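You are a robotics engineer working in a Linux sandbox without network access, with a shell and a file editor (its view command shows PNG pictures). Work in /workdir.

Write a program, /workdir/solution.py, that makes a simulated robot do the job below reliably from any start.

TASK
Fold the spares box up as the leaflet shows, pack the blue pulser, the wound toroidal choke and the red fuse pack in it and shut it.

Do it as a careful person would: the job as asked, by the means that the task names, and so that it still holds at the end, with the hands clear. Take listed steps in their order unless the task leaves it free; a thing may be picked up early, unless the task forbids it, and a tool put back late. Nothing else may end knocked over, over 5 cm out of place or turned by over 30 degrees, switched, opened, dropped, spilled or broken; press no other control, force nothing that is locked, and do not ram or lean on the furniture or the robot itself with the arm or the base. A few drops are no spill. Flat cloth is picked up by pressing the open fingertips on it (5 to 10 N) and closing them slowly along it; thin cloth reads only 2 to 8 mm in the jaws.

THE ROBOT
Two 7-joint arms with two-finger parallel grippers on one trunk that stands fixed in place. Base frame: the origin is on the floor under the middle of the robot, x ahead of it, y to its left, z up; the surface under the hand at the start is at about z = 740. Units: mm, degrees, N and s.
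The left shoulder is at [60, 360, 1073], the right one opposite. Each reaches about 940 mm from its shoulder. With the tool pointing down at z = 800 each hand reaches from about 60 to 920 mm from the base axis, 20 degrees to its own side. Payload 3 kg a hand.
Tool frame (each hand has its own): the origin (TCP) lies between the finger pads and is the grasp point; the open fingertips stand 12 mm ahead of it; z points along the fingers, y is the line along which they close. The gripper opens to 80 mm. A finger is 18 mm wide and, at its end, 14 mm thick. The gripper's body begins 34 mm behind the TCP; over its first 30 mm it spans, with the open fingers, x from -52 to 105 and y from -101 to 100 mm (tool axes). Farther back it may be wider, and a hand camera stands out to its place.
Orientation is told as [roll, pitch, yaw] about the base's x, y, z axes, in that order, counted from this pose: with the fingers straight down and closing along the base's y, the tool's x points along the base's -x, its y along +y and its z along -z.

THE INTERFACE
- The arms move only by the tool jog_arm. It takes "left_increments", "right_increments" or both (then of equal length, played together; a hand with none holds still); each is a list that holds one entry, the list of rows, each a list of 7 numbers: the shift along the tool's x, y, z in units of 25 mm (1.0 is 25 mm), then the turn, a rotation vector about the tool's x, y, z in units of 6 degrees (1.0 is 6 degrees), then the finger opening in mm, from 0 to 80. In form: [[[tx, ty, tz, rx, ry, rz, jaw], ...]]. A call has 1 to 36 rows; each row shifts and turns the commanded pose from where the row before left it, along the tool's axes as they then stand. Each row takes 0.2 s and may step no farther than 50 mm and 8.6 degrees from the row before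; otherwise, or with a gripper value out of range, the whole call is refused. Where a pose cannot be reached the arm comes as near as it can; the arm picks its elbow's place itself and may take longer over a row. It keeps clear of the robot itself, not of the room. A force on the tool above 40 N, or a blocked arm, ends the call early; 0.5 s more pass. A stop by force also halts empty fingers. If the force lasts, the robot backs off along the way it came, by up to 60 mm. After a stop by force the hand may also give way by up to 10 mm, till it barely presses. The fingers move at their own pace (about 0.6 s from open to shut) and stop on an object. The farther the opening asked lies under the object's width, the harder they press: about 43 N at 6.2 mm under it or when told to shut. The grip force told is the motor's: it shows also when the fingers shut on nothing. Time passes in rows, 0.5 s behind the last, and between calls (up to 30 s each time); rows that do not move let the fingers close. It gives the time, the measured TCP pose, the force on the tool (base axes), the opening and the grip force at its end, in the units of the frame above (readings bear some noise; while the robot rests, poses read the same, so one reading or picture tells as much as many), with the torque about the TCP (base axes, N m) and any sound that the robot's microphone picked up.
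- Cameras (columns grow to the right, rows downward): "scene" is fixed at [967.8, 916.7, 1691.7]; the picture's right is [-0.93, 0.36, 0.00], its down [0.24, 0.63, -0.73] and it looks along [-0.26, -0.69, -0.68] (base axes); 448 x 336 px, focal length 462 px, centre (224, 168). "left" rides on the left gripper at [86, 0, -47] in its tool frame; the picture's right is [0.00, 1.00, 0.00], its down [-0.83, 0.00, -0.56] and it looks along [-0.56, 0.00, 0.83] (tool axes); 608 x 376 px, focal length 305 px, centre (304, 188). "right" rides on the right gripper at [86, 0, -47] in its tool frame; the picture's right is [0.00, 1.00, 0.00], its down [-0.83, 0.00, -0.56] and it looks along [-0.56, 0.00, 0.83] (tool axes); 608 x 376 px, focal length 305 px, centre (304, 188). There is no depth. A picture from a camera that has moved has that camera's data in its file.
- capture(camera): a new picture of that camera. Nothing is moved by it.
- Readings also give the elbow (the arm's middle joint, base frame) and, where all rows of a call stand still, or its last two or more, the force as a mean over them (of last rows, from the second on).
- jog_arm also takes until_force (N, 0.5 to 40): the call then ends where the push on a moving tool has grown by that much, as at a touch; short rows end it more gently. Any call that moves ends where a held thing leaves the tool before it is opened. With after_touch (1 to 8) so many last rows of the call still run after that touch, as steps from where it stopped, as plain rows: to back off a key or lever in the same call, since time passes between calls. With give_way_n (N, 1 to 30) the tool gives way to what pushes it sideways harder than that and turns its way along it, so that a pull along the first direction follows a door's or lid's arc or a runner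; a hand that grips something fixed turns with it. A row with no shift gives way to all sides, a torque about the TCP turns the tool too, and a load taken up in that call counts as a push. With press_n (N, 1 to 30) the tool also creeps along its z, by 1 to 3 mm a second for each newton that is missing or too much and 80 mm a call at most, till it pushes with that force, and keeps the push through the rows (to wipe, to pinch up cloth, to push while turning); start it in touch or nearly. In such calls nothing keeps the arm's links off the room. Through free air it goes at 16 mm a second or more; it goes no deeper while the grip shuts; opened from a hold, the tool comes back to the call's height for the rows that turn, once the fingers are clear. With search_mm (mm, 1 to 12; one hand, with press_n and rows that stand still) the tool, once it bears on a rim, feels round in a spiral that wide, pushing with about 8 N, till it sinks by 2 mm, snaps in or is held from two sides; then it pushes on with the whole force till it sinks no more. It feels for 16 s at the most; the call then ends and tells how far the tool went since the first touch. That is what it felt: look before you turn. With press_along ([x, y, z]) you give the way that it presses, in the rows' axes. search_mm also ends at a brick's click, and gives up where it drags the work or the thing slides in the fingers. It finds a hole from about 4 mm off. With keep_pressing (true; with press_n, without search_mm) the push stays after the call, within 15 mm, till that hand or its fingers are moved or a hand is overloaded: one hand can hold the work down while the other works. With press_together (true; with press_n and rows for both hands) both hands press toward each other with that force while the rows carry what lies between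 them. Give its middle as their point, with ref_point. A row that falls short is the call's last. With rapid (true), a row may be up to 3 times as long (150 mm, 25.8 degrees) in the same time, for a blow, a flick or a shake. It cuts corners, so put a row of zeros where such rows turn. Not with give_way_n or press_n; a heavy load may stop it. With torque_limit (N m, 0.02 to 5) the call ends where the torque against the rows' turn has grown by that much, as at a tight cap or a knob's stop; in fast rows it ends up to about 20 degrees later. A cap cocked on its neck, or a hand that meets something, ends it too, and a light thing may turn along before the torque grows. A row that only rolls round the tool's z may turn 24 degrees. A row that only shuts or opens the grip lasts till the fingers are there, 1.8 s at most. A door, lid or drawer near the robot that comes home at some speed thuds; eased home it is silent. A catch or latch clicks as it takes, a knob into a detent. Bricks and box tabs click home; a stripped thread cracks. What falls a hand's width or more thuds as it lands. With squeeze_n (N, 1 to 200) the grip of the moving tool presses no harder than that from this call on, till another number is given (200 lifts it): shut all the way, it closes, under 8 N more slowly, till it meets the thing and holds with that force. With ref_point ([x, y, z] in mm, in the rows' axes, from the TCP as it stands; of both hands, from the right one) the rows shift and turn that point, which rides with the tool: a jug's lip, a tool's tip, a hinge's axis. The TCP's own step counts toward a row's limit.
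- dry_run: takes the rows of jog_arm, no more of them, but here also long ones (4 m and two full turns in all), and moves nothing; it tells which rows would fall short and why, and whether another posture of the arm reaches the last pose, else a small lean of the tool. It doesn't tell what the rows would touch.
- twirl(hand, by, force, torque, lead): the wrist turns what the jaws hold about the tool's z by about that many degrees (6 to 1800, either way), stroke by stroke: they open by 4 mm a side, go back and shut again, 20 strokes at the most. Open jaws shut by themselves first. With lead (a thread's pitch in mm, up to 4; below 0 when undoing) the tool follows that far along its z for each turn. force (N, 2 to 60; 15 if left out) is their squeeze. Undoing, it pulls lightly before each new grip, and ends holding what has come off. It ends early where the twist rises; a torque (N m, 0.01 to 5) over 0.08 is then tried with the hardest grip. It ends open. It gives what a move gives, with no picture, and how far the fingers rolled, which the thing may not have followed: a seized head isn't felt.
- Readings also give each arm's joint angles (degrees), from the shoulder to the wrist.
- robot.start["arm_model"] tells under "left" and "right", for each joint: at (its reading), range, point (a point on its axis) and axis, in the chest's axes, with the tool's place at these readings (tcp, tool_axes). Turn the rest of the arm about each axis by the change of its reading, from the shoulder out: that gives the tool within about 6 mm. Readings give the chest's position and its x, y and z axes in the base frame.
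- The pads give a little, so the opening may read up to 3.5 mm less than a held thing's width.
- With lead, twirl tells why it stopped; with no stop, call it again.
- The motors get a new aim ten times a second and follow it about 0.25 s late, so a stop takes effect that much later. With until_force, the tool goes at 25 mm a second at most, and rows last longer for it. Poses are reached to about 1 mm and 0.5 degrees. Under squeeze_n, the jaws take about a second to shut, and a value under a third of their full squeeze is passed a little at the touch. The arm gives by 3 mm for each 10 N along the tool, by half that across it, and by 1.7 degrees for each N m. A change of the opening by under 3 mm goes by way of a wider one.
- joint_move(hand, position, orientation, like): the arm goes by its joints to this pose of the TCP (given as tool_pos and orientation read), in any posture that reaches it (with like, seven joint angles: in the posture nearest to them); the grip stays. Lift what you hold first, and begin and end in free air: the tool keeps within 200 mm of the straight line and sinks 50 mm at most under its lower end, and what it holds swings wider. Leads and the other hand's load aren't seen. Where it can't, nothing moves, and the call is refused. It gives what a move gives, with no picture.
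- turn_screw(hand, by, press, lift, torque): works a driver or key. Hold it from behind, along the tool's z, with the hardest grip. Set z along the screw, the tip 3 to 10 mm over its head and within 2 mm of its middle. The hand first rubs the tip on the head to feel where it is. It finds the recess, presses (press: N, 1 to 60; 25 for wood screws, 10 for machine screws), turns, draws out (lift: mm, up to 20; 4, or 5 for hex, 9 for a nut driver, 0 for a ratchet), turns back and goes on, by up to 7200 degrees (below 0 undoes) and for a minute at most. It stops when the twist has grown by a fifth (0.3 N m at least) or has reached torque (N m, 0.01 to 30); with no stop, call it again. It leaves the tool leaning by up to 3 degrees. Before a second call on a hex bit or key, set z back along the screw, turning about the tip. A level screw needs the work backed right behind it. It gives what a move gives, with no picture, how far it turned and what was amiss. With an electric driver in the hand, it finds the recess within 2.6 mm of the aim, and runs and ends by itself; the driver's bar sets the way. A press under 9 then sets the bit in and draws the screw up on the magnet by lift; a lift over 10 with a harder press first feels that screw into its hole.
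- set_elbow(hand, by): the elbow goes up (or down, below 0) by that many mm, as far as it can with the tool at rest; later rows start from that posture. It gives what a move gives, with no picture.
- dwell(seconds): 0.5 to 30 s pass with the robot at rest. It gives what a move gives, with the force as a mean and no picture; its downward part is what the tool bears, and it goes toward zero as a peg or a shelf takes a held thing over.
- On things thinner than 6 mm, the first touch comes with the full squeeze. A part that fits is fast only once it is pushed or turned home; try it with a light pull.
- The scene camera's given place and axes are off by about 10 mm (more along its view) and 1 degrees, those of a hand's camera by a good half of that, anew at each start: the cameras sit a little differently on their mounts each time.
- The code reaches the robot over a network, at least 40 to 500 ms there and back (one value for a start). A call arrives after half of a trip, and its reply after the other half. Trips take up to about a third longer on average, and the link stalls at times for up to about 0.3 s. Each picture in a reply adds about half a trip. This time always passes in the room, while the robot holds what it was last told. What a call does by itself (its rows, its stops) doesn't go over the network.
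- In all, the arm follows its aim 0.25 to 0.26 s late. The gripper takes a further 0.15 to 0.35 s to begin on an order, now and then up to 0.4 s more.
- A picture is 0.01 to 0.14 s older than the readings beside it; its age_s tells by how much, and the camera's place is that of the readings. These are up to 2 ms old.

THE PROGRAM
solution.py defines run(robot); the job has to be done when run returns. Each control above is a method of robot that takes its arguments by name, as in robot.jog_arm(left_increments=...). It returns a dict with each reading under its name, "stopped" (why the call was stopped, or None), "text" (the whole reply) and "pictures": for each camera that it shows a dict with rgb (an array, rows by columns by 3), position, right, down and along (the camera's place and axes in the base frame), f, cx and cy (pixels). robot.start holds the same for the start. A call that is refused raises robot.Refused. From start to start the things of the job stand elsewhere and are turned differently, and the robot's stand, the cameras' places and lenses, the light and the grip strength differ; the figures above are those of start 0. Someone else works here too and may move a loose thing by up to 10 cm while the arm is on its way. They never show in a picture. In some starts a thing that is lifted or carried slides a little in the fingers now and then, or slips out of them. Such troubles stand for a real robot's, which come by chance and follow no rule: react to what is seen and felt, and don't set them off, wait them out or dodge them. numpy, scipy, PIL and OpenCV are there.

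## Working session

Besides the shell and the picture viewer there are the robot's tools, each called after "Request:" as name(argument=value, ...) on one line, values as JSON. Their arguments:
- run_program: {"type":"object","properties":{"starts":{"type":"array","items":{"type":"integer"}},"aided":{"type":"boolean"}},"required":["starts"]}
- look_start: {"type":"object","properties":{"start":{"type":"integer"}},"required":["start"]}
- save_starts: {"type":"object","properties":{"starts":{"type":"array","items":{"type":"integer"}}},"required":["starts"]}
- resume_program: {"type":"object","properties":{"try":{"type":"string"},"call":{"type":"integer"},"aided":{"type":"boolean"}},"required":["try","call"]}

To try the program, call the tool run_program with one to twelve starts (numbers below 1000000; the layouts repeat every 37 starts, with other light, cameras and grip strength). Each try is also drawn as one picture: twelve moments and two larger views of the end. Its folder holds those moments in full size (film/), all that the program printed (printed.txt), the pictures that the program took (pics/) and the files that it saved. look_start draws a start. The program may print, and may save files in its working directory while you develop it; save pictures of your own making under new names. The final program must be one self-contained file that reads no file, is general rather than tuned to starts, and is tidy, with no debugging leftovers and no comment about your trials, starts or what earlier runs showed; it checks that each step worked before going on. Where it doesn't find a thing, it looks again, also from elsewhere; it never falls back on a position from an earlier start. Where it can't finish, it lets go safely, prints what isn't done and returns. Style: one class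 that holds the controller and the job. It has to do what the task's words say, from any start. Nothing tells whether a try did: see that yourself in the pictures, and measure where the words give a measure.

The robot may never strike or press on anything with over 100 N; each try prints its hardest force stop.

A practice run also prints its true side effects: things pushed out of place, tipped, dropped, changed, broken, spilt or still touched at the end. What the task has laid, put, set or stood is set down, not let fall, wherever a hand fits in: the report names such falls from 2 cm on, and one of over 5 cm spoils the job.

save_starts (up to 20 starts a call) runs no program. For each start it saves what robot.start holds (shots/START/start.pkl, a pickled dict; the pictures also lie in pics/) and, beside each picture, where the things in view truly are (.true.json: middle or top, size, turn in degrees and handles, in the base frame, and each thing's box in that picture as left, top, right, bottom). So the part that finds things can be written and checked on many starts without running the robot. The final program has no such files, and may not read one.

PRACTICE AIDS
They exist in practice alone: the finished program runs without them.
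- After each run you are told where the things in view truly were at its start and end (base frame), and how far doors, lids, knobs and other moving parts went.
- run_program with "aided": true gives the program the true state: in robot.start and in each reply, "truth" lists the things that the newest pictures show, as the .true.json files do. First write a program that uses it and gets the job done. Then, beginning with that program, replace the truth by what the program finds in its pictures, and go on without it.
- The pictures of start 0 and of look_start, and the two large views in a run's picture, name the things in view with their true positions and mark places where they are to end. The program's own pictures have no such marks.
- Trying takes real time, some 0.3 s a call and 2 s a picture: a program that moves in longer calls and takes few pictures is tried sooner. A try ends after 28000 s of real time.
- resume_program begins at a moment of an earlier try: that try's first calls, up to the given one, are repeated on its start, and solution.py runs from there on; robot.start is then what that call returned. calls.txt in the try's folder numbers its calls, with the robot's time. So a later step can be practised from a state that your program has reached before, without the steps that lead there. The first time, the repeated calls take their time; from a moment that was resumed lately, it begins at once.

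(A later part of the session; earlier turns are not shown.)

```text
truly, at the start (base frame, mm): spares box middle [548.0, 30.0, 741.0], turned -43.0 degrees; blue pulser middle [921.0, 164.0, 750.0], turned -28.0 degrees; spares box inside top [549.0, 31.0, 743.0], turned -43.0 degrees; wound toroidal choke middle [760.0, -79.0, 750.0], turned -130.0 degrees; red fuse pack middle [649.0, -165.0, 750.0], turned -97.0 degrees; spares box left lid wing middle [616.0, 245.0, 741.0], turned to 0.0 degrees (shut 90.0, open 0.0); spares box right front ear middle [555.0, -119.0, 741.0], turned to -0.0 degrees (shut 90.0, open 0.0); spares box lid flap middle [748.0, 247.0, 741.0], turned to 0.0 degrees (shut 90.0, open 0.0); spares box left back ear middle [540.0, 177.0, 741.0], turned to 0.0 degrees (shut 90.0, open 0.0); spares box lid middle [684.0, 178.0, 741.0], turned to 0.0 degrees (shut 90.0, open 0.0); spares box inner wall middle [442.0, -86.0, 741.0], turned to 0.0 degrees (shut 90.0, open 0.0); spares box wall top middle [460.0, -66.0, 741.0], turned to -0.0 degrees (shut 90.0, open 0.0); spares box front wall middle [478.0, -46.0, 741.0], turned to -0.0 degrees (shut 90.0, open 0.0); spares box back wall middle [618.0, 106.0, 741.0], turned to -0.0 degrees (shut 90.0, open 0.0); small toroid middle [832.0, 401.0, 757.0], turned -135.0 degrees; spares box right side middle [626.0, -41.0, 741.0], turned to 0.0 degrees (shut 90.0, open 0.0)
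truly, at the end (base frame, mm): spares box middle [512.0, -34.0, 741.0], turned -42.0 degrees; spares box wall top middle [461.0, -90.0, 790.0], turned to 85.7 degrees (shut 90.0, open 0.0); spares box lid middle [517.0, -28.0, 789.0], turned to 92.7 degrees (shut 90.0, open 0.0); spares box lid flap middle [467.0, -84.0, 770.0], turned to 86.9 degrees (shut 90.0, open 0.0); spares box inner wall middle [464.0, -87.0, 766.0], turned to 93.5 degrees (shut 90.0, open 0.0); spares box front wall middle [459.0, -93.0, 766.0], turned to 89.4 degrees (shut 90.0, open 0.0); spares box back wall middle [566.0, 26.0, 766.0], turned to 87.4 degrees (shut 90.0, open 0.0); spares box right lid wing middle [570.0, -80.0, 771.0], turned to 98.8 degrees (shut 90.0, open 0.0); spares box right side middle [573.0, -88.0, 766.0], turned to 89.5 degrees (shut 90.0, open 0.0); spares box left lid wing middle [460.0, 19.0, 771.0], turned to 98.5 degrees (shut 90.0, open 0.0); spares box left side middle [451.0, 21.0, 766.0], turned to 89.3 degrees (shut 90.0, open 0.0); leaflet middle [858.0, -201.0, 873.0], turned -135.0 degrees
truly, parts that move: spares box left lid wing turns from 90 (shut) to 0 (open) degrees: 0 at the start, -0.1 to 172 on the way, 98.5 at the end; spares box right front ear turns from 90 (shut) to 0 (open) degrees: -0 at the start, -52.4 to 90.8 on the way, 89.6 at the end; spares box lid flap turns from 90 (shut) to 0 (open) degrees: 0 at the start, 0 to 110.1 on the way, 86.9 at the end; spares box left back ear turns from 90 (shut) to 0 (open) degrees: 0 at the start, -51.3 to 98 on the way, 89.4 at the end; spares box lid turns from 90 (shut) to 0 (open) degrees: 0 at the start, -0.2 to 92.7 on the way, 92.7 at the end; spares box inner wall turns from 90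 (shut) to 0 (open) degrees: 0 at the start, 0 to 132.9 on the way, 93.5 at the end; spares box wall top turns from 90 (shut) to 0 (open) degrees: -0 at the start, -0 to 89.5 on the way, 85.7 at the end; spares box front wall turns from 90 (shut) to 0 (open) degrees: -0 at the start, -0.2 to 90.7 on the way, 89.4 at the end
packing the red fuse pack: the grasp missed

start 490: the program ran to its end; ended at 664 s after 281 calls; force stops 1, the hardest at 40 N; side effects: none; picture: runs/169_start490/film.png
truly, at the start (base frame, mm): spares box middle [583.0, 85.0, 741.0], turned -36.0 degrees; blue pulser middle [919.0, 198.0, 750.0], turned -107.0 degrees; spares box inside top [584.0, 86.0, 743.0], turned -36.0 degrees; wound toroidal choke middle [712.0, -49.0, 750.0], turned -165.0 degrees; red fuse pack middle [578.0, -192.0, 750.0], turned 102.0 degrees; spares box left back ear middle [557.0, 230.0, 741.0], turned to 0.0 degrees (shut 90.0, open 0.0); spares box left lid wing middle [625.0, 307.0, 741.0], turned to 0.0 degrees (shut 90.0, open 0.0); leaflet middle [838.0, -161.0, 873.0], turned -136.0 degrees; spares box left side middle [497.0, 147.0, 741.0], turned to 0.0 degrees (shut 90.0, open 0.0); spares box right front ear middle [608.0, -62.0, 741.0], turned to -0.0 degrees (shut 90.0, open 0.0); spares box back wall middle [643.0, 169.0, 741.0], turned to -0.0 degrees (shut 90.0, open 0.0); spares box lid middle [700.0, 249.0, 741.0], turned to 0.0 degrees (shut 90.0, open 0.0); spares box inner wall middle [491.0, -43.0, 741.0], turned to 0.0 degrees (shut 90.0, open 0.0); spares box wall top middle [507.0, -21.0, 741.0], turned to -0.0 degrees (shut 90.0, open 0.0); spares box front wall middle [523.0, 1.0, 741.0], turned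 to -0.0 degrees (shut 90.0, open 0.0); spares box right side middle [669.0, 23.0, 741.0], turned to 0.0 degrees (shut 90.0, open 0.0)
truly, at the end (base frame, mm): spares box wall top middle [476.0, -97.0, 790.0], turned to 84.3 degrees (shut 90.0, open 0.0); spares box lid middle [522.0, -30.0, 787.0], turned to 92.2 degrees (shut 90.0, open 0.0); spares box inner wall middle [478.0, -94.0, 767.0], turned to 94.8 degrees (shut 90.0, open 0.0); spares box lid flap middle [480.0, -91.0, 766.0], turned to 87.9 degrees (shut 90.0, open 0.0); spares box front wall middle [474.0, -100.0, 766.0], turned to 89.4 degrees (shut 90.0, open 0.0); spares box back wall middle [563.0, 31.0, 766.0], turned to 89.3 degrees (shut 90.0, open 0.0); spares box right lid wing middle [582.0, -74.0, 769.0], turned to 98.1 degrees (shut 90.0, open 0.0); spares box right side middle [586.0, -80.0, 766.0], turned to 89.9 degrees (shut 90.0, open 0.0); spares box left lid wing middle [459.0, 10.0, 769.0], turned to 98.7 degrees (shut 90.0, open 0.0); spares box left side middle [451.0, 12.0, 766.0], turned to 89.3 degrees (shut 90.0, open 0.0); leaflet middle [838.0, -161.0, 873.0], turned -136.0 degrees; small toroid middle [832.0, 401.0, 757.0], turned -135.0 degrees
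truly, parts that move: spares box left back ear turns from 90 (shut) to 0 (open) degrees: 0 at the start, -49.4 to 96.6 on the way, 89.5 at the end; spares box left lid wing turns from 90 (shut) to 0 (open) degrees: 0 at the start, 0 to 172 on the way, 98.7 at the end; spares box left side turns from 90 (shut) to 0 (open) degrees: 0 at the start, 0 to 152.3 on the way, 89.3 at the end; spares box right front ear turns from 90 (shut) to 0 (open) degrees: -0 at the start, -38.2 to 92.5 on the way, 89.6 at the end; spares box back wall turns from 90 (shut) to 0 (open) degrees: -0 at the start, -0.5 to 90.5 on the way, 89.3 at the end; spares box lid turns from 90 (shut) to 0 (open) degrees: 0 at the start, -1.2 to 92.2 on the way, 92.2 at the end; spares box inner wall turns from 90 (shut) to 0 (open) degrees: 0 at the start, 0 to 135.9 on the way, 94.8 at the end; spares box wall top turns from 90 (shut) to 0 (open) degrees: -0 at the start, -0 to 88 on the way, 84.3 at the end
folding a wing: a hand could not reach its place

start 491: the program ran to its end; ended at 614 s after 280 calls; force stops 1, the hardest at 40 N; side effects: none; picture: runs/169_start491/film.png
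truly, at the start (base frame, mm): spares box middle [465.0, 26.0, 741.0], turned -86.0 degrees; blue pulser middle [803.0, -145.0, 750.0], turned -136.0 degrees; spares box inside top [467.0, 26.0, 743.0], turned -86.0 degrees; wound toroidal choke middle [828.0, -264.0, 750.0], turned 25.0 degrees; red fuse pack middle [582.0, -162.0, 750.0], turned 170.0 degrees; leaflet middle [517.0, -382.0, 873.0], turned 180.0 degrees; spares box right side middle [472.0, -80.0, 741.0], turned to 0.0 degrees (shut 90.0, open 0.0); spares box right back ear middle [575.0, -73.0, 741.0], turned to 0.0 degrees (shut 90.0, open 0.0); spares box left side middle [459.0, 131.0, 741.0], turned to 0.0 degrees (shut 90.0, open 0.0); spares box right front ear middle [368.0, -86.0, 741.0], turned to -0.0 degrees (shut 90.0, open 0.0); spares box left back ear middle [561.0, 138.0, 741.0], turned to 0.0 degrees (shut 90.0, open 0.0); spares box back wall middle [569.0, 32.0, 741.0], turned to -0.0 degrees (shut 90.0, open 0.0); spares box left front ear middle [354.0, 124.0, 741.0], turned to -0.0 degrees (shut 90.0, open 0.0); spares box left lid wing middle [663.0, 134.0, 741.0], turned to 0.0 degrees (shut 90.0, open 0.0); spares box right lid wing middle [676.0, -56.0, 741.0], turned to 0.0 degrees (shut 90.0, open 0.0); spares box front wall middle [362.0, 19.0, 741.0], turned to -0.0 degrees (shut 90.0, open 0.0)
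truly, at the end (base frame, mm): spares box wall top middle [320.0, 7.0, 790.0], turned to 85.3 degrees (shut 90.0, open 0.0); spares box lid middle [401.0, 14.0, 788.0], turned to 91.7 degrees (shut 90.0, open 0.0); spares box lid flap middle [327.0, 7.0, 768.0], turned to 88.3 degrees (shut 90.0, open 0.0); spares box inner wall middle [324.0, 7.0, 766.0], turned to 93.9 degrees (shut 90.0, open 0.0); spares box front wall middle [317.0, 6.0, 766.0], turned to 89.4 degrees (shut 90.0, open 0.0); spares box back wall middle [475.0, 20.0, 766.0], turned to 89.1 degrees (shut 90.0, open 0.0); spares box right lid wing middle [405.0, -61.0, 770.0], turned to 98.5 degrees (shut 90.0, open 0.0); spares box right side middle [403.0, -68.0, 766.0], turned to 89.9 degrees (shut 90.0, open 0.0); spares box left lid wing middle [392.0, 87.0, 770.0], turned to 98.5 degrees (shut 90.0, open 0.0); spares box left side middle [389.0, 95.0, 766.0], turned to 89.2 degrees (shut 90.0, open 0.0); leaflet middle [517.0, -382.0, 873.0], turned 180.0 degrees; small toroid middle [922.0, 45.0, 757.0], turned 180.0 degrees
truly, parts that move: spares box right side turns from 90 (shut) to 0 (open) degrees: 0 at the start, 0 to 154.3 on the way, 89.9 at the end; spares box right back ear turns from 90 (shut) to 0 (open) degrees: 0 at the start, -56.4 to 97.7 on the way, 90 at the end; spares box left side turns from 90 (shut) to 0 (open) degrees: 0 at the start, 0 to 153.9 on the way, 89.2 at the end; spares box right front ear turns from 90 (shut) to 0 (open) degrees: -0 at the start, -56.4 to 90.1 on the way, 89.6 at the end; spares box left back ear turns from 90 (shut) to 0 (open) degrees: 0 at the start, -55.3 to 94.9 on the way, 89.5 at the end; spares box back wall turns from 90 (shut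) to 0 (open) degrees: -0 at the start, -0.7 to 90.5 on the way, 89.1 at the end; spares box left front ear turns from 90 (shut) to 0 (open) degrees: -0 at the start, -55.3 to 91.1 on the way, 89.6 at the end; spares box left lid wing turns from 90 (shut) to 0 (open) degrees: 0 at the start, 0 to 172 on the way, 98.5 at the end
```

```bash
cd /workdir && cmp solution.py /tmp/final_169.py && echo same && ls -d runs/169* 2>/dev/null | head -20; ls
```

```text
same
runs/169_start480
runs/169_start481
runs/169_start482
runs/169_start483
runs/169_start484
runs/169_start485
runs/169_start486
runs/169_start487
runs/169_start488
runs/169_start489
runs/169_start490
runs/169_start491
__pycache__
dev
pics
runs
shots
solution.py
src
start0
```

View /workdir/runs/169_start490/film.png

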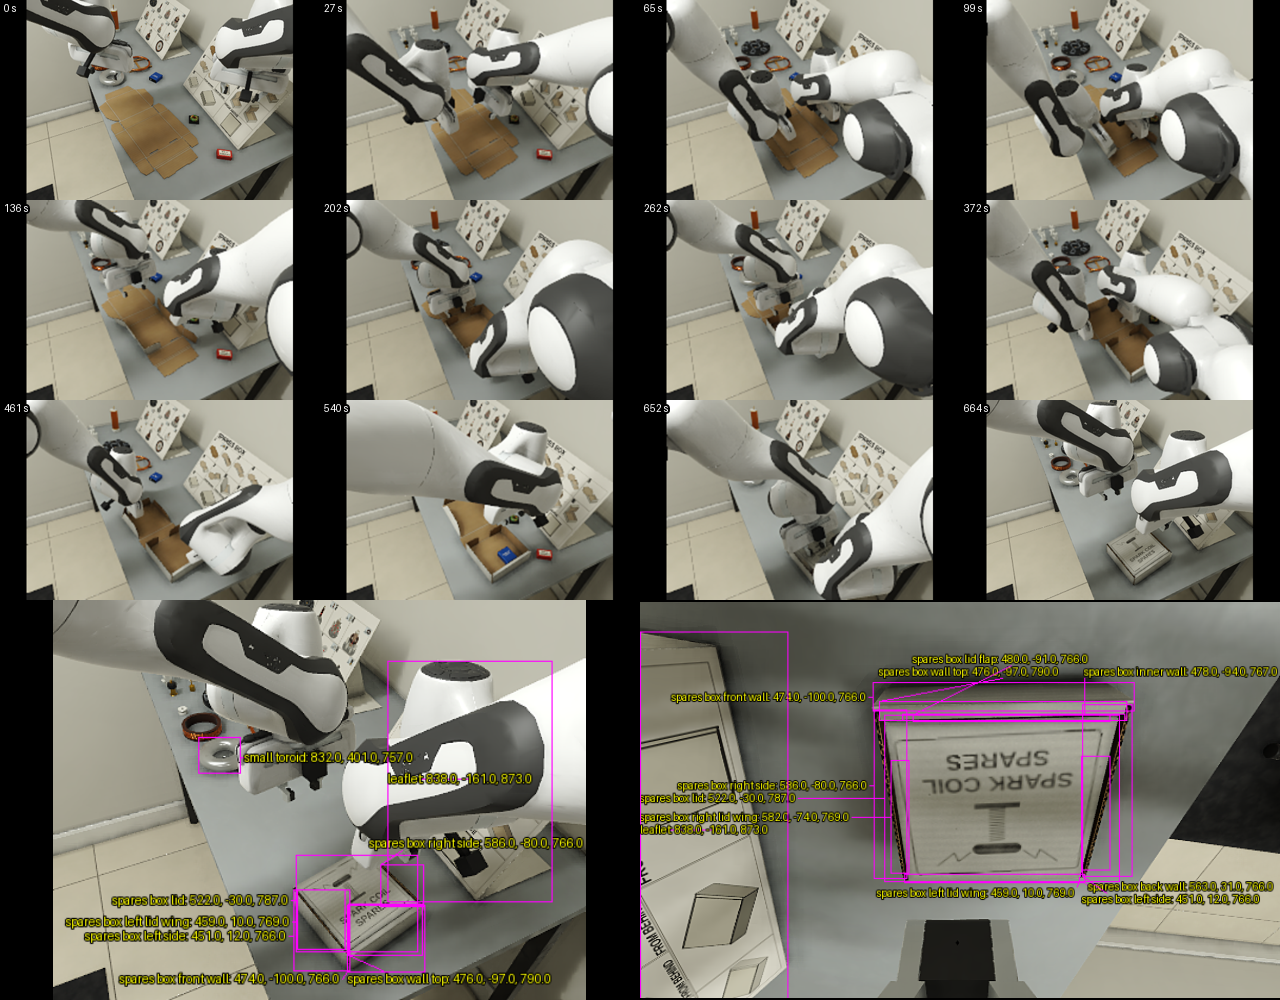

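```bash
cd /workdir && cat runs/169_start490/printed.txt; ls runs/169_start490; wc -l solution.py
```

```text
folding a wing: a hand could not reach its place
calls.txt
film
film.png
pics
printed.txt
solution.py
1417 solution.py
```

Request:
run_program(starts=[492,493,494,495,496,497,498,499,500,501,502,503])

```text
start 492: the program ran to its end; ended at 727 s after 299 calls; force stops 4, the hardest at 40 N; side effects: none; picture: runs/170_start492/film.png
truly, at the start (base frame, mm): spares box middle [593.0, 61.0, 741.0], turned -19.0 degrees; blue pulser middle [875.0, 196.0, 750.0], turned 27.0 degrees; spares box inside top [593.0, 63.0, 743.0], turned -19.0 degrees; wound toroidal choke middle [619.0, -190.0, 750.0], turned 50.0 degrees; red fuse pack middle [805.0, 23.0, 750.0], turned -92.0 degrees; spares box left back ear middle [526.0, 193.0, 741.0], turned to 0.0 degrees (shut 90.0, open 0.0); spares box left lid wing middle [569.0, 286.0, 741.0], turned to 0.0 degrees (shut 90.0, open 0.0); spares box inner wall middle [542.0, -88.0, 741.0], turned to 0.0 degrees (shut 90.0, open 0.0); spares box left side middle [493.0, 96.0, 741.0], turned to 0.0 degrees (shut 90.0, open 0.0); spares box wall top middle [551.0, -62.0, 741.0], turned to -0.0 degrees (shut 90.0, open 0.0); spares box back wall middle [626.0, 159.0, 741.0], turned to -0.0 degrees (shut 90.0, open 0.0); spares box lid middle [658.0, 252.0, 741.0], turned to -0.0 degrees (shut 90.0, open 0.0); spares box front wall middle [559.0, -36.0, 741.0], turned to -0.0 degrees (shut 90.0, open 0.0); spares box left front ear middle [459.0, -4.0, 741.0], turned to -0.0 degrees (shut 90.0, open 0.0); spares box right front ear middle [659.0, -72.0, 741.0], turned to -0.0 degrees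 (shut 90.0, open 0.0); spares box lid flap middle [688.0, 340.0, 741.0], turned to 0.0 degrees (shut 90.0, open 0.0)
truly, at the end (base frame, mm): spares box wall top middle [534.0, -175.0, 790.0], turned to 85.4 degrees (shut 90.0, open 0.0); spares box lid middle [561.0, -97.0, 788.0], turned to 93.1 degrees (shut 90.0, open 0.0); spares box lid flap middle [537.0, -167.0, 766.0], turned to 86.7 degrees (shut 90.0, open 0.0); spares box inner wall middle [535.0, -171.0, 766.0], turned to 93.7 degrees (shut 90.0, open 0.0); spares box front wall middle [533.0, -178.0, 766.0], turned to 89.4 degrees (shut 90.0, open 0.0); spares box back wall middle [584.0, -27.0, 766.0], turned to 88.2 degrees (shut 90.0, open 0.0); spares box right lid wing middle [630.0, -123.0, 769.0], turned to 99.0 degrees (shut 90.0, open 0.0); spares box right side middle [636.0, -129.0, 766.0], turned to 89.8 degrees (shut 90.0, open 0.0); spares box left lid wing middle [490.0, -75.0, 769.0], turned to 99.1 degrees (shut 90.0, open 0.0); spares box left side middle [481.0, -76.0, 766.0], turned to 89.4 degrees (shut 90.0, open 0.0); leaflet middle [923.0, -127.0, 873.0], turned -132.0 degrees
truly, parts that move: spares box left back ear turns from 90 (shut) to 0 (open) degrees: 0 at the start, -45.7 to 96.3 on the way, 89.5 at the end; spares box left lid wing turns from 90 (shut) to 0 (open) degrees: 0 at the start, 0 to 172 on the way, 99.1 at the end; spares box inner wall turns from 90 (shut) to 0 (open) degrees: 0 at the start, 0 to 127.8 on the way, 93.7 at the end; spares box left side turns from 90 (shut) to 0 (open) degrees: 0 at the start, 0 to 151.3 on the way, 89.4 at the end; spares box wall top turns from 90 (shut) to 0 (open) degrees: -0 at the start, -0 to 89.1 on the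 way, 85.4 at the end; spares box back wall turns from 90 (shut) to 0 (open) degrees: -0 at the start, -1.1 to 90.5 on the way, 88.2 at the end; spares box lid turns from 90 (shut) to 0 (open) degrees: -0 at the start, -1.2 to 93.1 on the way, 93.1 at the end; spares box front wall turns from 90 (shut) to 0 (open) degrees: -0 at the start, -0.2 to 90.6 on the way, 89.4 at the end

start 493: the program ran to its end; ended at 761 s after 310 calls; force stops 1, the hardest at 40 N; side effects: none; picture: runs/170_start493/film.png
truly, at the start (base frame, mm): spares box middle [555.0, 98.0, 741.0], turned -55.0 degrees; blue pulser middle [818.0, 69.0, 750.0], turned 123.0 degrees; spares box inside top [556.0, 99.0, 743.0], turned -55.0 degrees; wound toroidal choke middle [602.0, -199.0, 750.0], turned -139.0 degrees; red fuse pack middle [644.0, -85.0, 750.0], turned 158.0 degrees; spares box left back ear middle [579.0, 244.0, 741.0], turned to 0.0 degrees (shut 90.0, open 0.0); spares box left side middle [494.0, 185.0, 741.0], turned to -0.0 degrees (shut 90.0, open 0.0); spares box left lid wing middle [668.0, 293.0, 741.0], turned to 0.0 degrees (shut 90.0, open 0.0); spares box back wall middle [640.0, 157.0, 741.0], turned to -0.0 degrees (shut 90.0, open 0.0); leaflet middle [851.0, -177.0, 873.0], turned -129.0 degrees; spares box right front ear middle [529.0, -48.0, 741.0], turned to -0.0 degrees (shut 90.0, open 0.0); spares box lid middle [720.0, 213.0, 741.0], turned to 0.0 degrees (shut 90.0, open 0.0); spares box left front ear middle [408.0, 125.0, 741.0], turned to -0.0 degrees (shut 90.0, open 0.0); spares box right side middle [615.0, 11.0, 741.0], turned to 0.0 degrees (shut 90.0, open 0.0); spares box front wall middle [470.0,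 39.0, 741.0], turned to -0.0 degrees (shut 90.0, open 0.0); spares box right back ear middle [699.0, 70.0, 741.0], turned to 0.0 degrees (shut 90.0, open 0.0)
truly, at the end (base frame, mm): spares box wall top middle [435.0, -10.0, 790.0], turned to 85.8 degrees (shut 90.0, open 0.0); spares box lid middle [500.0, 38.0, 788.0], turned to 91.7 degrees (shut 90.0, open 0.0); spares box lid flap middle [441.0, -6.0, 767.0], turned to 88.4 degrees (shut 90.0, open 0.0); spares box inner wall middle [438.0, -8.0, 766.0], turned to 93.4 degrees (shut 90.0, open 0.0); spares box front wall middle [432.0, -12.0, 766.0], turned to 89.4 degrees (shut 90.0, open 0.0); spares box back wall middle [560.0, 82.0, 766.0], turned to 89.5 degrees (shut 90.0, open 0.0); spares box right lid wing middle [542.0, -23.0, 770.0], turned to 98.8 degrees (shut 90.0, open 0.0); spares box right side middle [544.0, -30.0, 766.0], turned to 90.0 degrees (shut 90.0, open 0.0); spares box left lid wing middle [454.0, 97.0, 770.0], turned to 98.6 degrees (shut 90.0, open 0.0); spares box left side middle [447.0, 101.0, 766.0], turned to 89.3 degrees (shut 90.0, open 0.0); small toroid middle [832.0, 401.0, 757.0], turned -135.0 degrees; leaflet middle [851.0, -177.0, 873.0], turned -129.0 degrees
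truly, parts that move: spares box left back ear turns from 90 (shut) to 0 (open) degrees: 0 at the start, -47.9 to 96.9 on the way, 89.5 at the end; spares box left side turns from 90 (shut) to 0 (open) degrees: -0 at the start, -0 to 151.9 on the way, 89.3 at the end; spares box left lid wing turns from 90 (shut) to 0 (open) degrees: 0 at the start, 0 to 172 on the way, 98.6 at the end; spares box back wall turns from 90 (shut) to 0 (open) degrees: -0 at the start, -0.7 to 90.5 on the way, 89.5 at the end; spares box right front ear turns from 90 (shut) to 0 (open) degrees: -0 at the start, -56.2 to 90.5 on the way, 89.6 at the end; spares box lid turns from 90 (shut) to 0 (open) degrees: 0 at the start, -0.7 to 91.7 on the way, 91.7 at the end; spares box left front ear turns from 90 (shut) to 0 (open) degrees: -0 at the start, -47.9 to 90.5 on the way, 89.6 at the end; spares box right side turns from 90 (shut) to 0 (open) degrees: 0 at the start, 0 to 154.3 on the way, 90 at the end

start 494: the program ran to its end; ended at 648 s after 296 calls; force stops 1, the hardest at 40 N; side effects: none; picture: runs/170_start494/film.png
truly, at the start (base frame, mm): spares box middle [489.0, 21.0, 741.0], turned -77.0 degrees; blue pulser middle [872.0, -201.0, 750.0], turned -12.0 degrees; spares box inside top [491.0, 21.0, 743.0], turned -77.0 degrees; wound toroidal choke middle [572.0, -197.0, 750.0], turned -163.0 degrees; red fuse pack middle [324.0, -141.0, 750.0], turned 79.0 degrees; leaflet middle [586.0, -344.0, 873.0], turned -180.0 degrees; spares box left back ear middle [566.0, 146.0, 741.0], turned to 0.0 degrees (shut 90.0, open 0.0); spares box left side middle [466.0, 124.0, 741.0], turned to 0.0 degrees (shut 90.0, open 0.0); spares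 box back wall middle [590.0, 43.0, 741.0], turned to -0.0 degrees (shut 90.0, open 0.0); spares box left lid wing middle [668.0, 158.0, 741.0], turned to 0.0 degrees (shut 90.0, open 0.0); spares box left front ear middle [364.0, 101.0, 741.0], turned to -0.0 degrees (shut 90.0, open 0.0); spares box lid middle [686.0, 65.0, 741.0], turned to -0.0 degrees (shut 90.0, open 0.0); spares box front wall middle [388.0, -1.0, 741.0], turned to -0.0 degrees (shut 90.0, open 0.0); spares box wall top middle [361.0, -7.0, 741.0], turned to -0.0 degrees (shut 90.0, open 0.0); spares box right back ear middle [612.0, -60.0, 741.0], turned to 0.0 degrees (shut 90.0, open 0.0); spares box right side middle [512.0, -82.0, 741.0], turned to 0.0 degrees (shut 90.0, open 0.0)
truly, at the end (base frame, mm): spares box wall top middle [377.0, -18.0, 790.0], turned to 83.1 degrees (shut 90.0, open 0.0); spares box lid middle [457.0, 4.0, 788.0], turned to 93.4 degrees (shut 90.0, open 0.0); spares box lid flap middle [385.0, -16.0, 768.0], turned to 86.3 degrees (shut 90.0, open 0.0); spares box inner wall middle [381.0, -17.0, 767.0], turned to 96.0 degrees (shut 90.0, open 0.0); spares box front wall middle [374.0, -19.0, 766.0], turned to 89.4 degrees (shut 90.0, open 0.0); spares box back wall middle [528.0, 23.0, 766.0], turned to 87.5 degrees (shut 90.0, open 0.0); spares box right lid wing middle [474.0, -69.0, 770.0], turned to 98.3 degrees (shut 90.0, open 0.0); spares box right side middle [472.0, -77.0, 766.0], turned to 89.4 degrees (shut 90.0, open 0.0); spares box left lid wing middle [435.0, 75.0, 770.0], turned to 98.0 degrees (shut 90.0, open 0.0); spares box left side middle [429.0, 81.0, 766.0], turned to 89.4 degrees (shut 90.0, open 0.0); leaflet middle [586.0, -344.0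, 873.0], turned -180.0 degrees; small toroid middle [972.0, 45.0, 757.0], turned 180.0 degrees
truly, parts that move: spares box left back ear turns from 90 (shut) to 0 (open) degrees: 0 at the start, -56.9 to 99 on the way, 89.4 at the end; spares box left side turns from 90 (shut) to 0 (open) degrees: 0 at the start, 0 to 154.4 on the way, 89.4 at the end; spares box back wall turns from 90 (shut) to 0 (open) degrees: -0 at the start, -0.7 to 90.5 on the way, 87.5 at the end; spares box left lid wing turns from 90 (shut) to 0 (open) degrees: 0 at the start, 0 to 170.6 on the way, 98 at the end; spares box left front ear turns from 90 (shut) to 0 (open) degrees: -0 at the start, -56.9 to 91 on the way, 89.6 at the end; spares box lid turns from 90 (shut) to 0 (open) degrees: -0 at the start, -0.3 to 93.4 on the way, 93.4 at the end; spares box front wall turns from 90 (shut) to 0 (open) degrees: -0 at the start, -0.3 to 90.6 on the way, 89.4 at the end; spares box wall top turns from 90 (shut) to 0 (open) degrees: -0 at the start, -0 to 89.2 on the way, 83.1 at the end

start 495: the program ran to its end; ended at 703 s after 283 calls; force stops 2, the hardest at 40 N; side effects: none; picture: runs/170_start495/film.png
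truly, at the start (base frame, mm): spares box middle [489.0, -16.0, 741.0], turned -71.0 degrees; blue pulser middle [856.0, -173.0, 750.0], turned 107.0 degrees; spares box inside top [491.0, -16.0, 743.0], turned -71.0 degrees; wound toroidal choke middle [654.0, -154.0, 750.0], turned -127.0 degrees; red fuse pack middle [476.0, -209.0, 750.0], turned 5.0 degrees; spares box left back ear middle [552.0, 117.0, 741.0], turned to 0.0 degrees (shut 90.0, open 0.0); leaflet middle [644.0, -399.0, 873.0], turned 172.0 degrees; spares box left side middle [455.0, 83.0, 741.0], turned to 0.0 degrees (shut 90.0, open 0.0); spares box left lid wing middle [652.0, 140.0, 741.0], turned to 0.0 degrees (shut 90.0, open 0.0); spares box back wall middle [587.0, 17.0, 741.0], turned to -0.0 degrees (shut 90.0, open 0.0); spares box lid middle [680.0, 49.0, 741.0], turned to 0.0 degrees (shut 90.0, open 0.0); spares box right front ear middle [424.0, -150.0, 741.0], turned to -0.0 degrees (shut 90.0, open 0.0); spares box left front ear middle [356.0, 49.0, 741.0], turned to -0.0 degrees (shut 90.0, open 0.0); spares box right side middle [524.0, -116.0, 741.0], turned to 0.0 degrees (shut 90.0, open 0.0); spares box lid flap middle [768.0, 79.0, 741.0], turned to 0.0 degrees (shut 90.0, open 0.0); spares box front wall middle [392.0, -50.0, 741.0], turned to -0.0 degrees (shut 90.0, open 0.0)
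truly, at the end (base frame, mm): spares box wall top middle [427.0, -53.0, 790.0], turned to 82.7 degrees (shut 90.0, open 0.0); spares box lid middle [502.0, -21.0, 788.0], turned to 92.3 degrees (shut 90.0, open 0.0); spares box lid flap middle [434.0, -50.0, 768.0], turned to 87.6 degrees (shut 90.0, open 0.0); spares box inner wall middle [431.0, -52.0, 767.0], turned to 96.3 degrees (shut 90.0, open 0.0); spares box front wall middle [424.0, -55.0, 766.0], turned to 89.4 degrees (shut 90.0, open 0.0); spares box back wall middle [570.0, 9.0, 766.0], turned to 88.5 degrees (shut 90.0, open 0.0); spares box right lid wing middle [529.0, -90.0, 770.0], turned to 99.2 degrees (shut 90.0, open 0.0); spares box right side middle [529.0, -98.0, 766.0], turned to 90.4 degrees (shut 90.0, open 0.0); spares box left lid wing middle [470.0, 46.0, 770.0], turned to 98.8 degrees (shut 90.0, open 0.0); spares box left side middle [464.0, 52.0, 766.0], turned to 89.3 degrees (shut 90.0, open 0.0); leaflet middle [644.0, -399.0, 873.0], turned 172.0 degrees
truly, parts that move: spares box left back ear turns from 90 (shut) to 0 (open) degrees: 0 at the start, -43 to 94.2 on the way, 89.5 at the end; spares box left side turns from 90 (shut) to 0 (open) degrees: 0 at the start, 0 to 150.6 on the way, 89.3 at the end; spares box left lid wing turns from 90 (shut) to 0 (open) degrees: 0 at the start, 0 to 172 on the way, 98.8 at the end; spares box back wall turns from 90 (shut) to 0 (open) degrees: -0 at the start, -1.1 to 90.5 on the way, 88.5 at the end; spares box lid turns from 90 (shut) to 0 (open) degrees: 0 at the start, -0.6 to 92.3 on the way, 92.3 at the end; spares box right front ear turns from 90 (shut) to 0 (open) degrees: -0 at the start, -52.3 to 91.2 on the way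, 89.6 at the end; spares box left front ear turns from 90 (shut) to 0 (open) degrees: -0 at the start, -43 to 92.9 on the way, 89.6 at the end; spares box right side turns from 90 (shut) to 0 (open) degrees: 0 at the start, 0 to 153.1 on the way, 90.4 at the end

start 496: the program ran to its end; ended at 594 s after 276 calls; force stops 2, the hardest at 40 N; side effects: none; picture: runs/170_start496/film.png
truly, at the start (base frame, mm): spares box middle [566.0, -26.0, 741.0], turned -110.0 degrees; blue pulser middle [828.0, -262.0, 750.0], turned -55.0 degrees; spares box inside top [567.0, -27.0, 743.0], turned -110.0 degrees; wound toroidal choke middle [616.0, -242.0, 750.0], turned -129.0 degrees; red fuse pack middle [471.0, -243.0, 750.0], turned -19.0 degrees; leaflet middle [663.0, -438.0, 873.0], turned 177.0 degrees; spares box left side middle [602.0, 73.0, 741.0], turned to -0.0 degrees (shut 90.0, open 0.0); spares box left back ear middle [698.0, 38.0, 741.0], turned to 0.0 degrees (shut 90.0, open 0.0); spares box back wall middle [663.0, -61.0, 741.0], turned to -0.0 degrees (shut 90.0, open 0.0); spares box left front ear middle [503.0, 109.0, 741.0], turned to -0.0 degrees (shut 90.0, open 0.0); spares box front wall middle [469.0, 9.0, 741.0], turned to -0.0 degrees (shut 90.0, open 0.0); spares box wall top middle [443.0, 19.0, 741.0], turned to -0.0 degrees (shut 90.0, open 0.0); spares box left lid wing middle [790.0, -6.0, 741.0], turned to 0.0 degrees (shut 90.0, open 0.0); spares box right side middle [529.0, -125.0, 741.0], turned to 0.0 degrees (shut 90.0, open 0.0); spares box lid middle [755.0, -95.0, 741.0], turned to 0.0 degrees (shut 90.0, open 0.0); spares box inner wall middle [418.0, 28.0, 741.0], turned to 0.0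 degrees (shut 90.0, open 0.0)
truly, at the end (base frame, mm): spares box wall top middle [426.0, 37.0, 790.0], turned to 83.9 degrees (shut 90.0, open 0.0); spares box lid middle [501.0, 5.0, 788.0], turned to 91.8 degrees (shut 90.0, open 0.0); spares box lid flap middle [433.0, 34.0, 767.0], turned to 88.3 degrees (shut 90.0, open 0.0); spares box inner wall middle [430.0, 36.0, 767.0], turned to 95.2 degrees (shut 90.0, open 0.0); spares box front wall middle [423.0, 38.0, 766.0], turned to 89.4 degrees (shut 90.0, open 0.0); spares box back wall middle [569.0, -23.0, 766.0], turned to 89.4 degrees (shut 90.0, open 0.0); spares box left lid wing middle [528.0, 75.0, 770.0], turned to 98.4 degrees (shut 90.0, open 0.0); spares box left side middle [528.0, 83.0, 766.0], turned to 89.9 degrees (shut 90.0, open 0.0); spares box right lid wing middle [470.0, -62.0, 770.0], turned to 98.5 degrees (shut 90.0, open 0.0); spares box right side middle [465.0, -68.0, 766.0], turned to 89.3 degrees (shut 90.0, open 0.0); leaflet middle [663.0, -438.0, 873.0], turned 177.0 degrees; small toroid middle [972.0, -5.0, 757.0], turned 180.0 degrees
truly, parts that move: spares box left side turns from 90 (shut) to 0 (open) degrees: -0 at the start, -0 to 156 on the way, 89.9 at the end; spares box left back ear turns from 90 (shut) to 0 (open) degrees: 0 at the start, -62.1 to 95.5 on the way, 89.8 at the end; spares box back wall turns from 90 (shut) to 0 (open) degrees: -0 at the start, -0.4 to 90.5 on the way, 89.4 at the end; spares box left front ear turns from 90 (shut) to 0 (open) degrees: -0 at the start, -62.2 to 90.9 on the way, 89.6 at the end; spares box front wall turns from 90 (shut) to 0 (open) degrees: -0 at the start, -0.2 to 90.7 on the way, 89.4 at the end; spares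 box wall top turns from 90 (shut) to 0 (open) degrees: -0 at the start, -0 to 87.4 on the way, 83.9 at the end; spares box left lid wing turns from 90 (shut) to 0 (open) degrees: 0 at the start, 0 to 171.8 on the way, 98.4 at the end; spares box right side turns from 90 (shut) to 0 (open) degrees: 0 at the start, 0 to 152.6 on the way, 89.3 at the end

start 497: the program ran to its end; ended at 615 s after 285 calls; force stops 0; side effects: none; picture: runs/170_start497/film.png
truly, at the start (base frame, mm): spares box middle [505.0, -58.0, 741.0], turned -69.0 degrees; blue pulser middle [887.0, -331.0, 750.0], turned -75.0 degrees; spares box inside top [506.0, -57.0, 743.0], turned -69.0 degrees; wound toroidal choke middle [700.0, -174.0, 750.0], turned -164.0 degrees; red fuse pack middle [562.0, -263.0, 750.0], turned 164.0 degrees; leaflet middle [511.0, -423.0, 873.0], turned -176.0 degrees; spares box left side middle [466.0, 41.0, 741.0], turned to 0.0 degrees (shut 90.0, open 0.0); spares box left back ear middle [562.0, 78.0, 741.0], turned to 0.0 degrees (shut 90.0, open 0.0); spares box right front ear middle [445.0, -194.0, 741.0], turned to -0.0 degrees (shut 90.0, open 0.0); spares box left front ear middle [368.0, 2.0, 741.0], turned to -0.0 degrees (shut 90.0, open 0.0); spares box back wall middle [601.0, -20.0, 741.0], turned to -0.0 degrees (shut 90.0, open 0.0); spares box right side middle [543.0, -156.0, 741.0], turned to -0.0 degrees (shut 90.0, open 0.0); spares box front wall middle [408.0, -95.0, 741.0], turned to -0.0 degrees (shut 90.0, open 0.0); spares box left lid wing middle [660.0, 105.0, 741.0], turned to 0.0 degrees (shut 90.0, open 0.0); spares box wall top middle [383.0, -105.0, 741.0], turned to -0.0 degrees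 (shut 90.0, open 0.0); spares box lid middle [692.0, 15.0, 741.0], turned to -0.0 degrees (shut 90.0, open 0.0)
truly, at the end (base frame, mm): spares box wall top middle [400.0, -111.0, 790.0], turned to 82.1 degrees (shut 90.0, open 0.0); spares box lid middle [477.0, -80.0, 787.0], turned to 94.0 degrees (shut 90.0, open 0.0); spares box inner wall middle [404.0, -109.0, 767.0], turned to 96.9 degrees (shut 90.0, open 0.0); spares box front wall middle [397.0, -112.0, 766.0], turned to 89.5 degrees (shut 90.0, open 0.0); spares box lid flap middle [408.0, -108.0, 765.0], turned to 85.9 degrees (shut 90.0, open 0.0); spares box back wall middle [545.0, -52.0, 766.0], turned to 88.1 degrees (shut 90.0, open 0.0); spares box right lid wing middle [502.0, -150.0, 769.0], turned to 98.7 degrees (shut 90.0, open 0.0); spares box right side middle [501.0, -158.0, 766.0], turned to 90.2 degrees (shut 90.0, open 0.0); spares box left lid wing middle [447.0, -12.0, 769.0], turned to 97.4 degrees (shut 90.0, open 0.0); spares box left side middle [440.0, -7.0, 766.0], turned to 89.5 degrees (shut 90.0, open 0.0); leaflet middle [511.0, -423.0, 873.0], turned -176.0 degrees; small toroid middle [972.0, -5.0, 757.0], turned 180.0 degrees
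truly, parts that move: spares box left side turns from 90 (shut) to 0 (open) degrees: 0 at the start, 0 to 152.1 on the way, 89.5 at the end; spares box left back ear turns from 90 (shut) to 0 (open) degrees: 0 at the start, -48.4 to 96.4 on the way, 89.4 at the end; spares box right front ear turns from 90 (shut) to 0 (open) degrees: -0 at the start, -50.6 to 90.3 on the way, 89.6 at the end; spares box left front ear turns from 90 (shut) to 0 (open) degrees: -0 at the start, -48.4 to 90.3 on the way, 89.6 at the end; spares box back wall turns from 90 (shut) to 0 (open) degrees: -0 at the start, -0.8 to 90.5 on the way, 88.1 at the end; spares box right side turns from 90 (shut) to 0 (open) degrees: -0 at the start, -0 to 152.6 on the way, 90.2 at the end; spares box front wall turns from 90 (shut) to 0 (open) degrees: -0 at the start, -0.3 to 90.7 on the way, 89.5 at the end; spares box left lid wing turns from 90 (shut) to 0 (open) degrees: 0 at the start, 0 to 169.9 on the way, 97.4 at the end

start 498: the program ran to its end; ended at 599 s after 277 calls; force stops 1, the hardest at 40 N; side effects: none; picture: runs/170_start498/film.png
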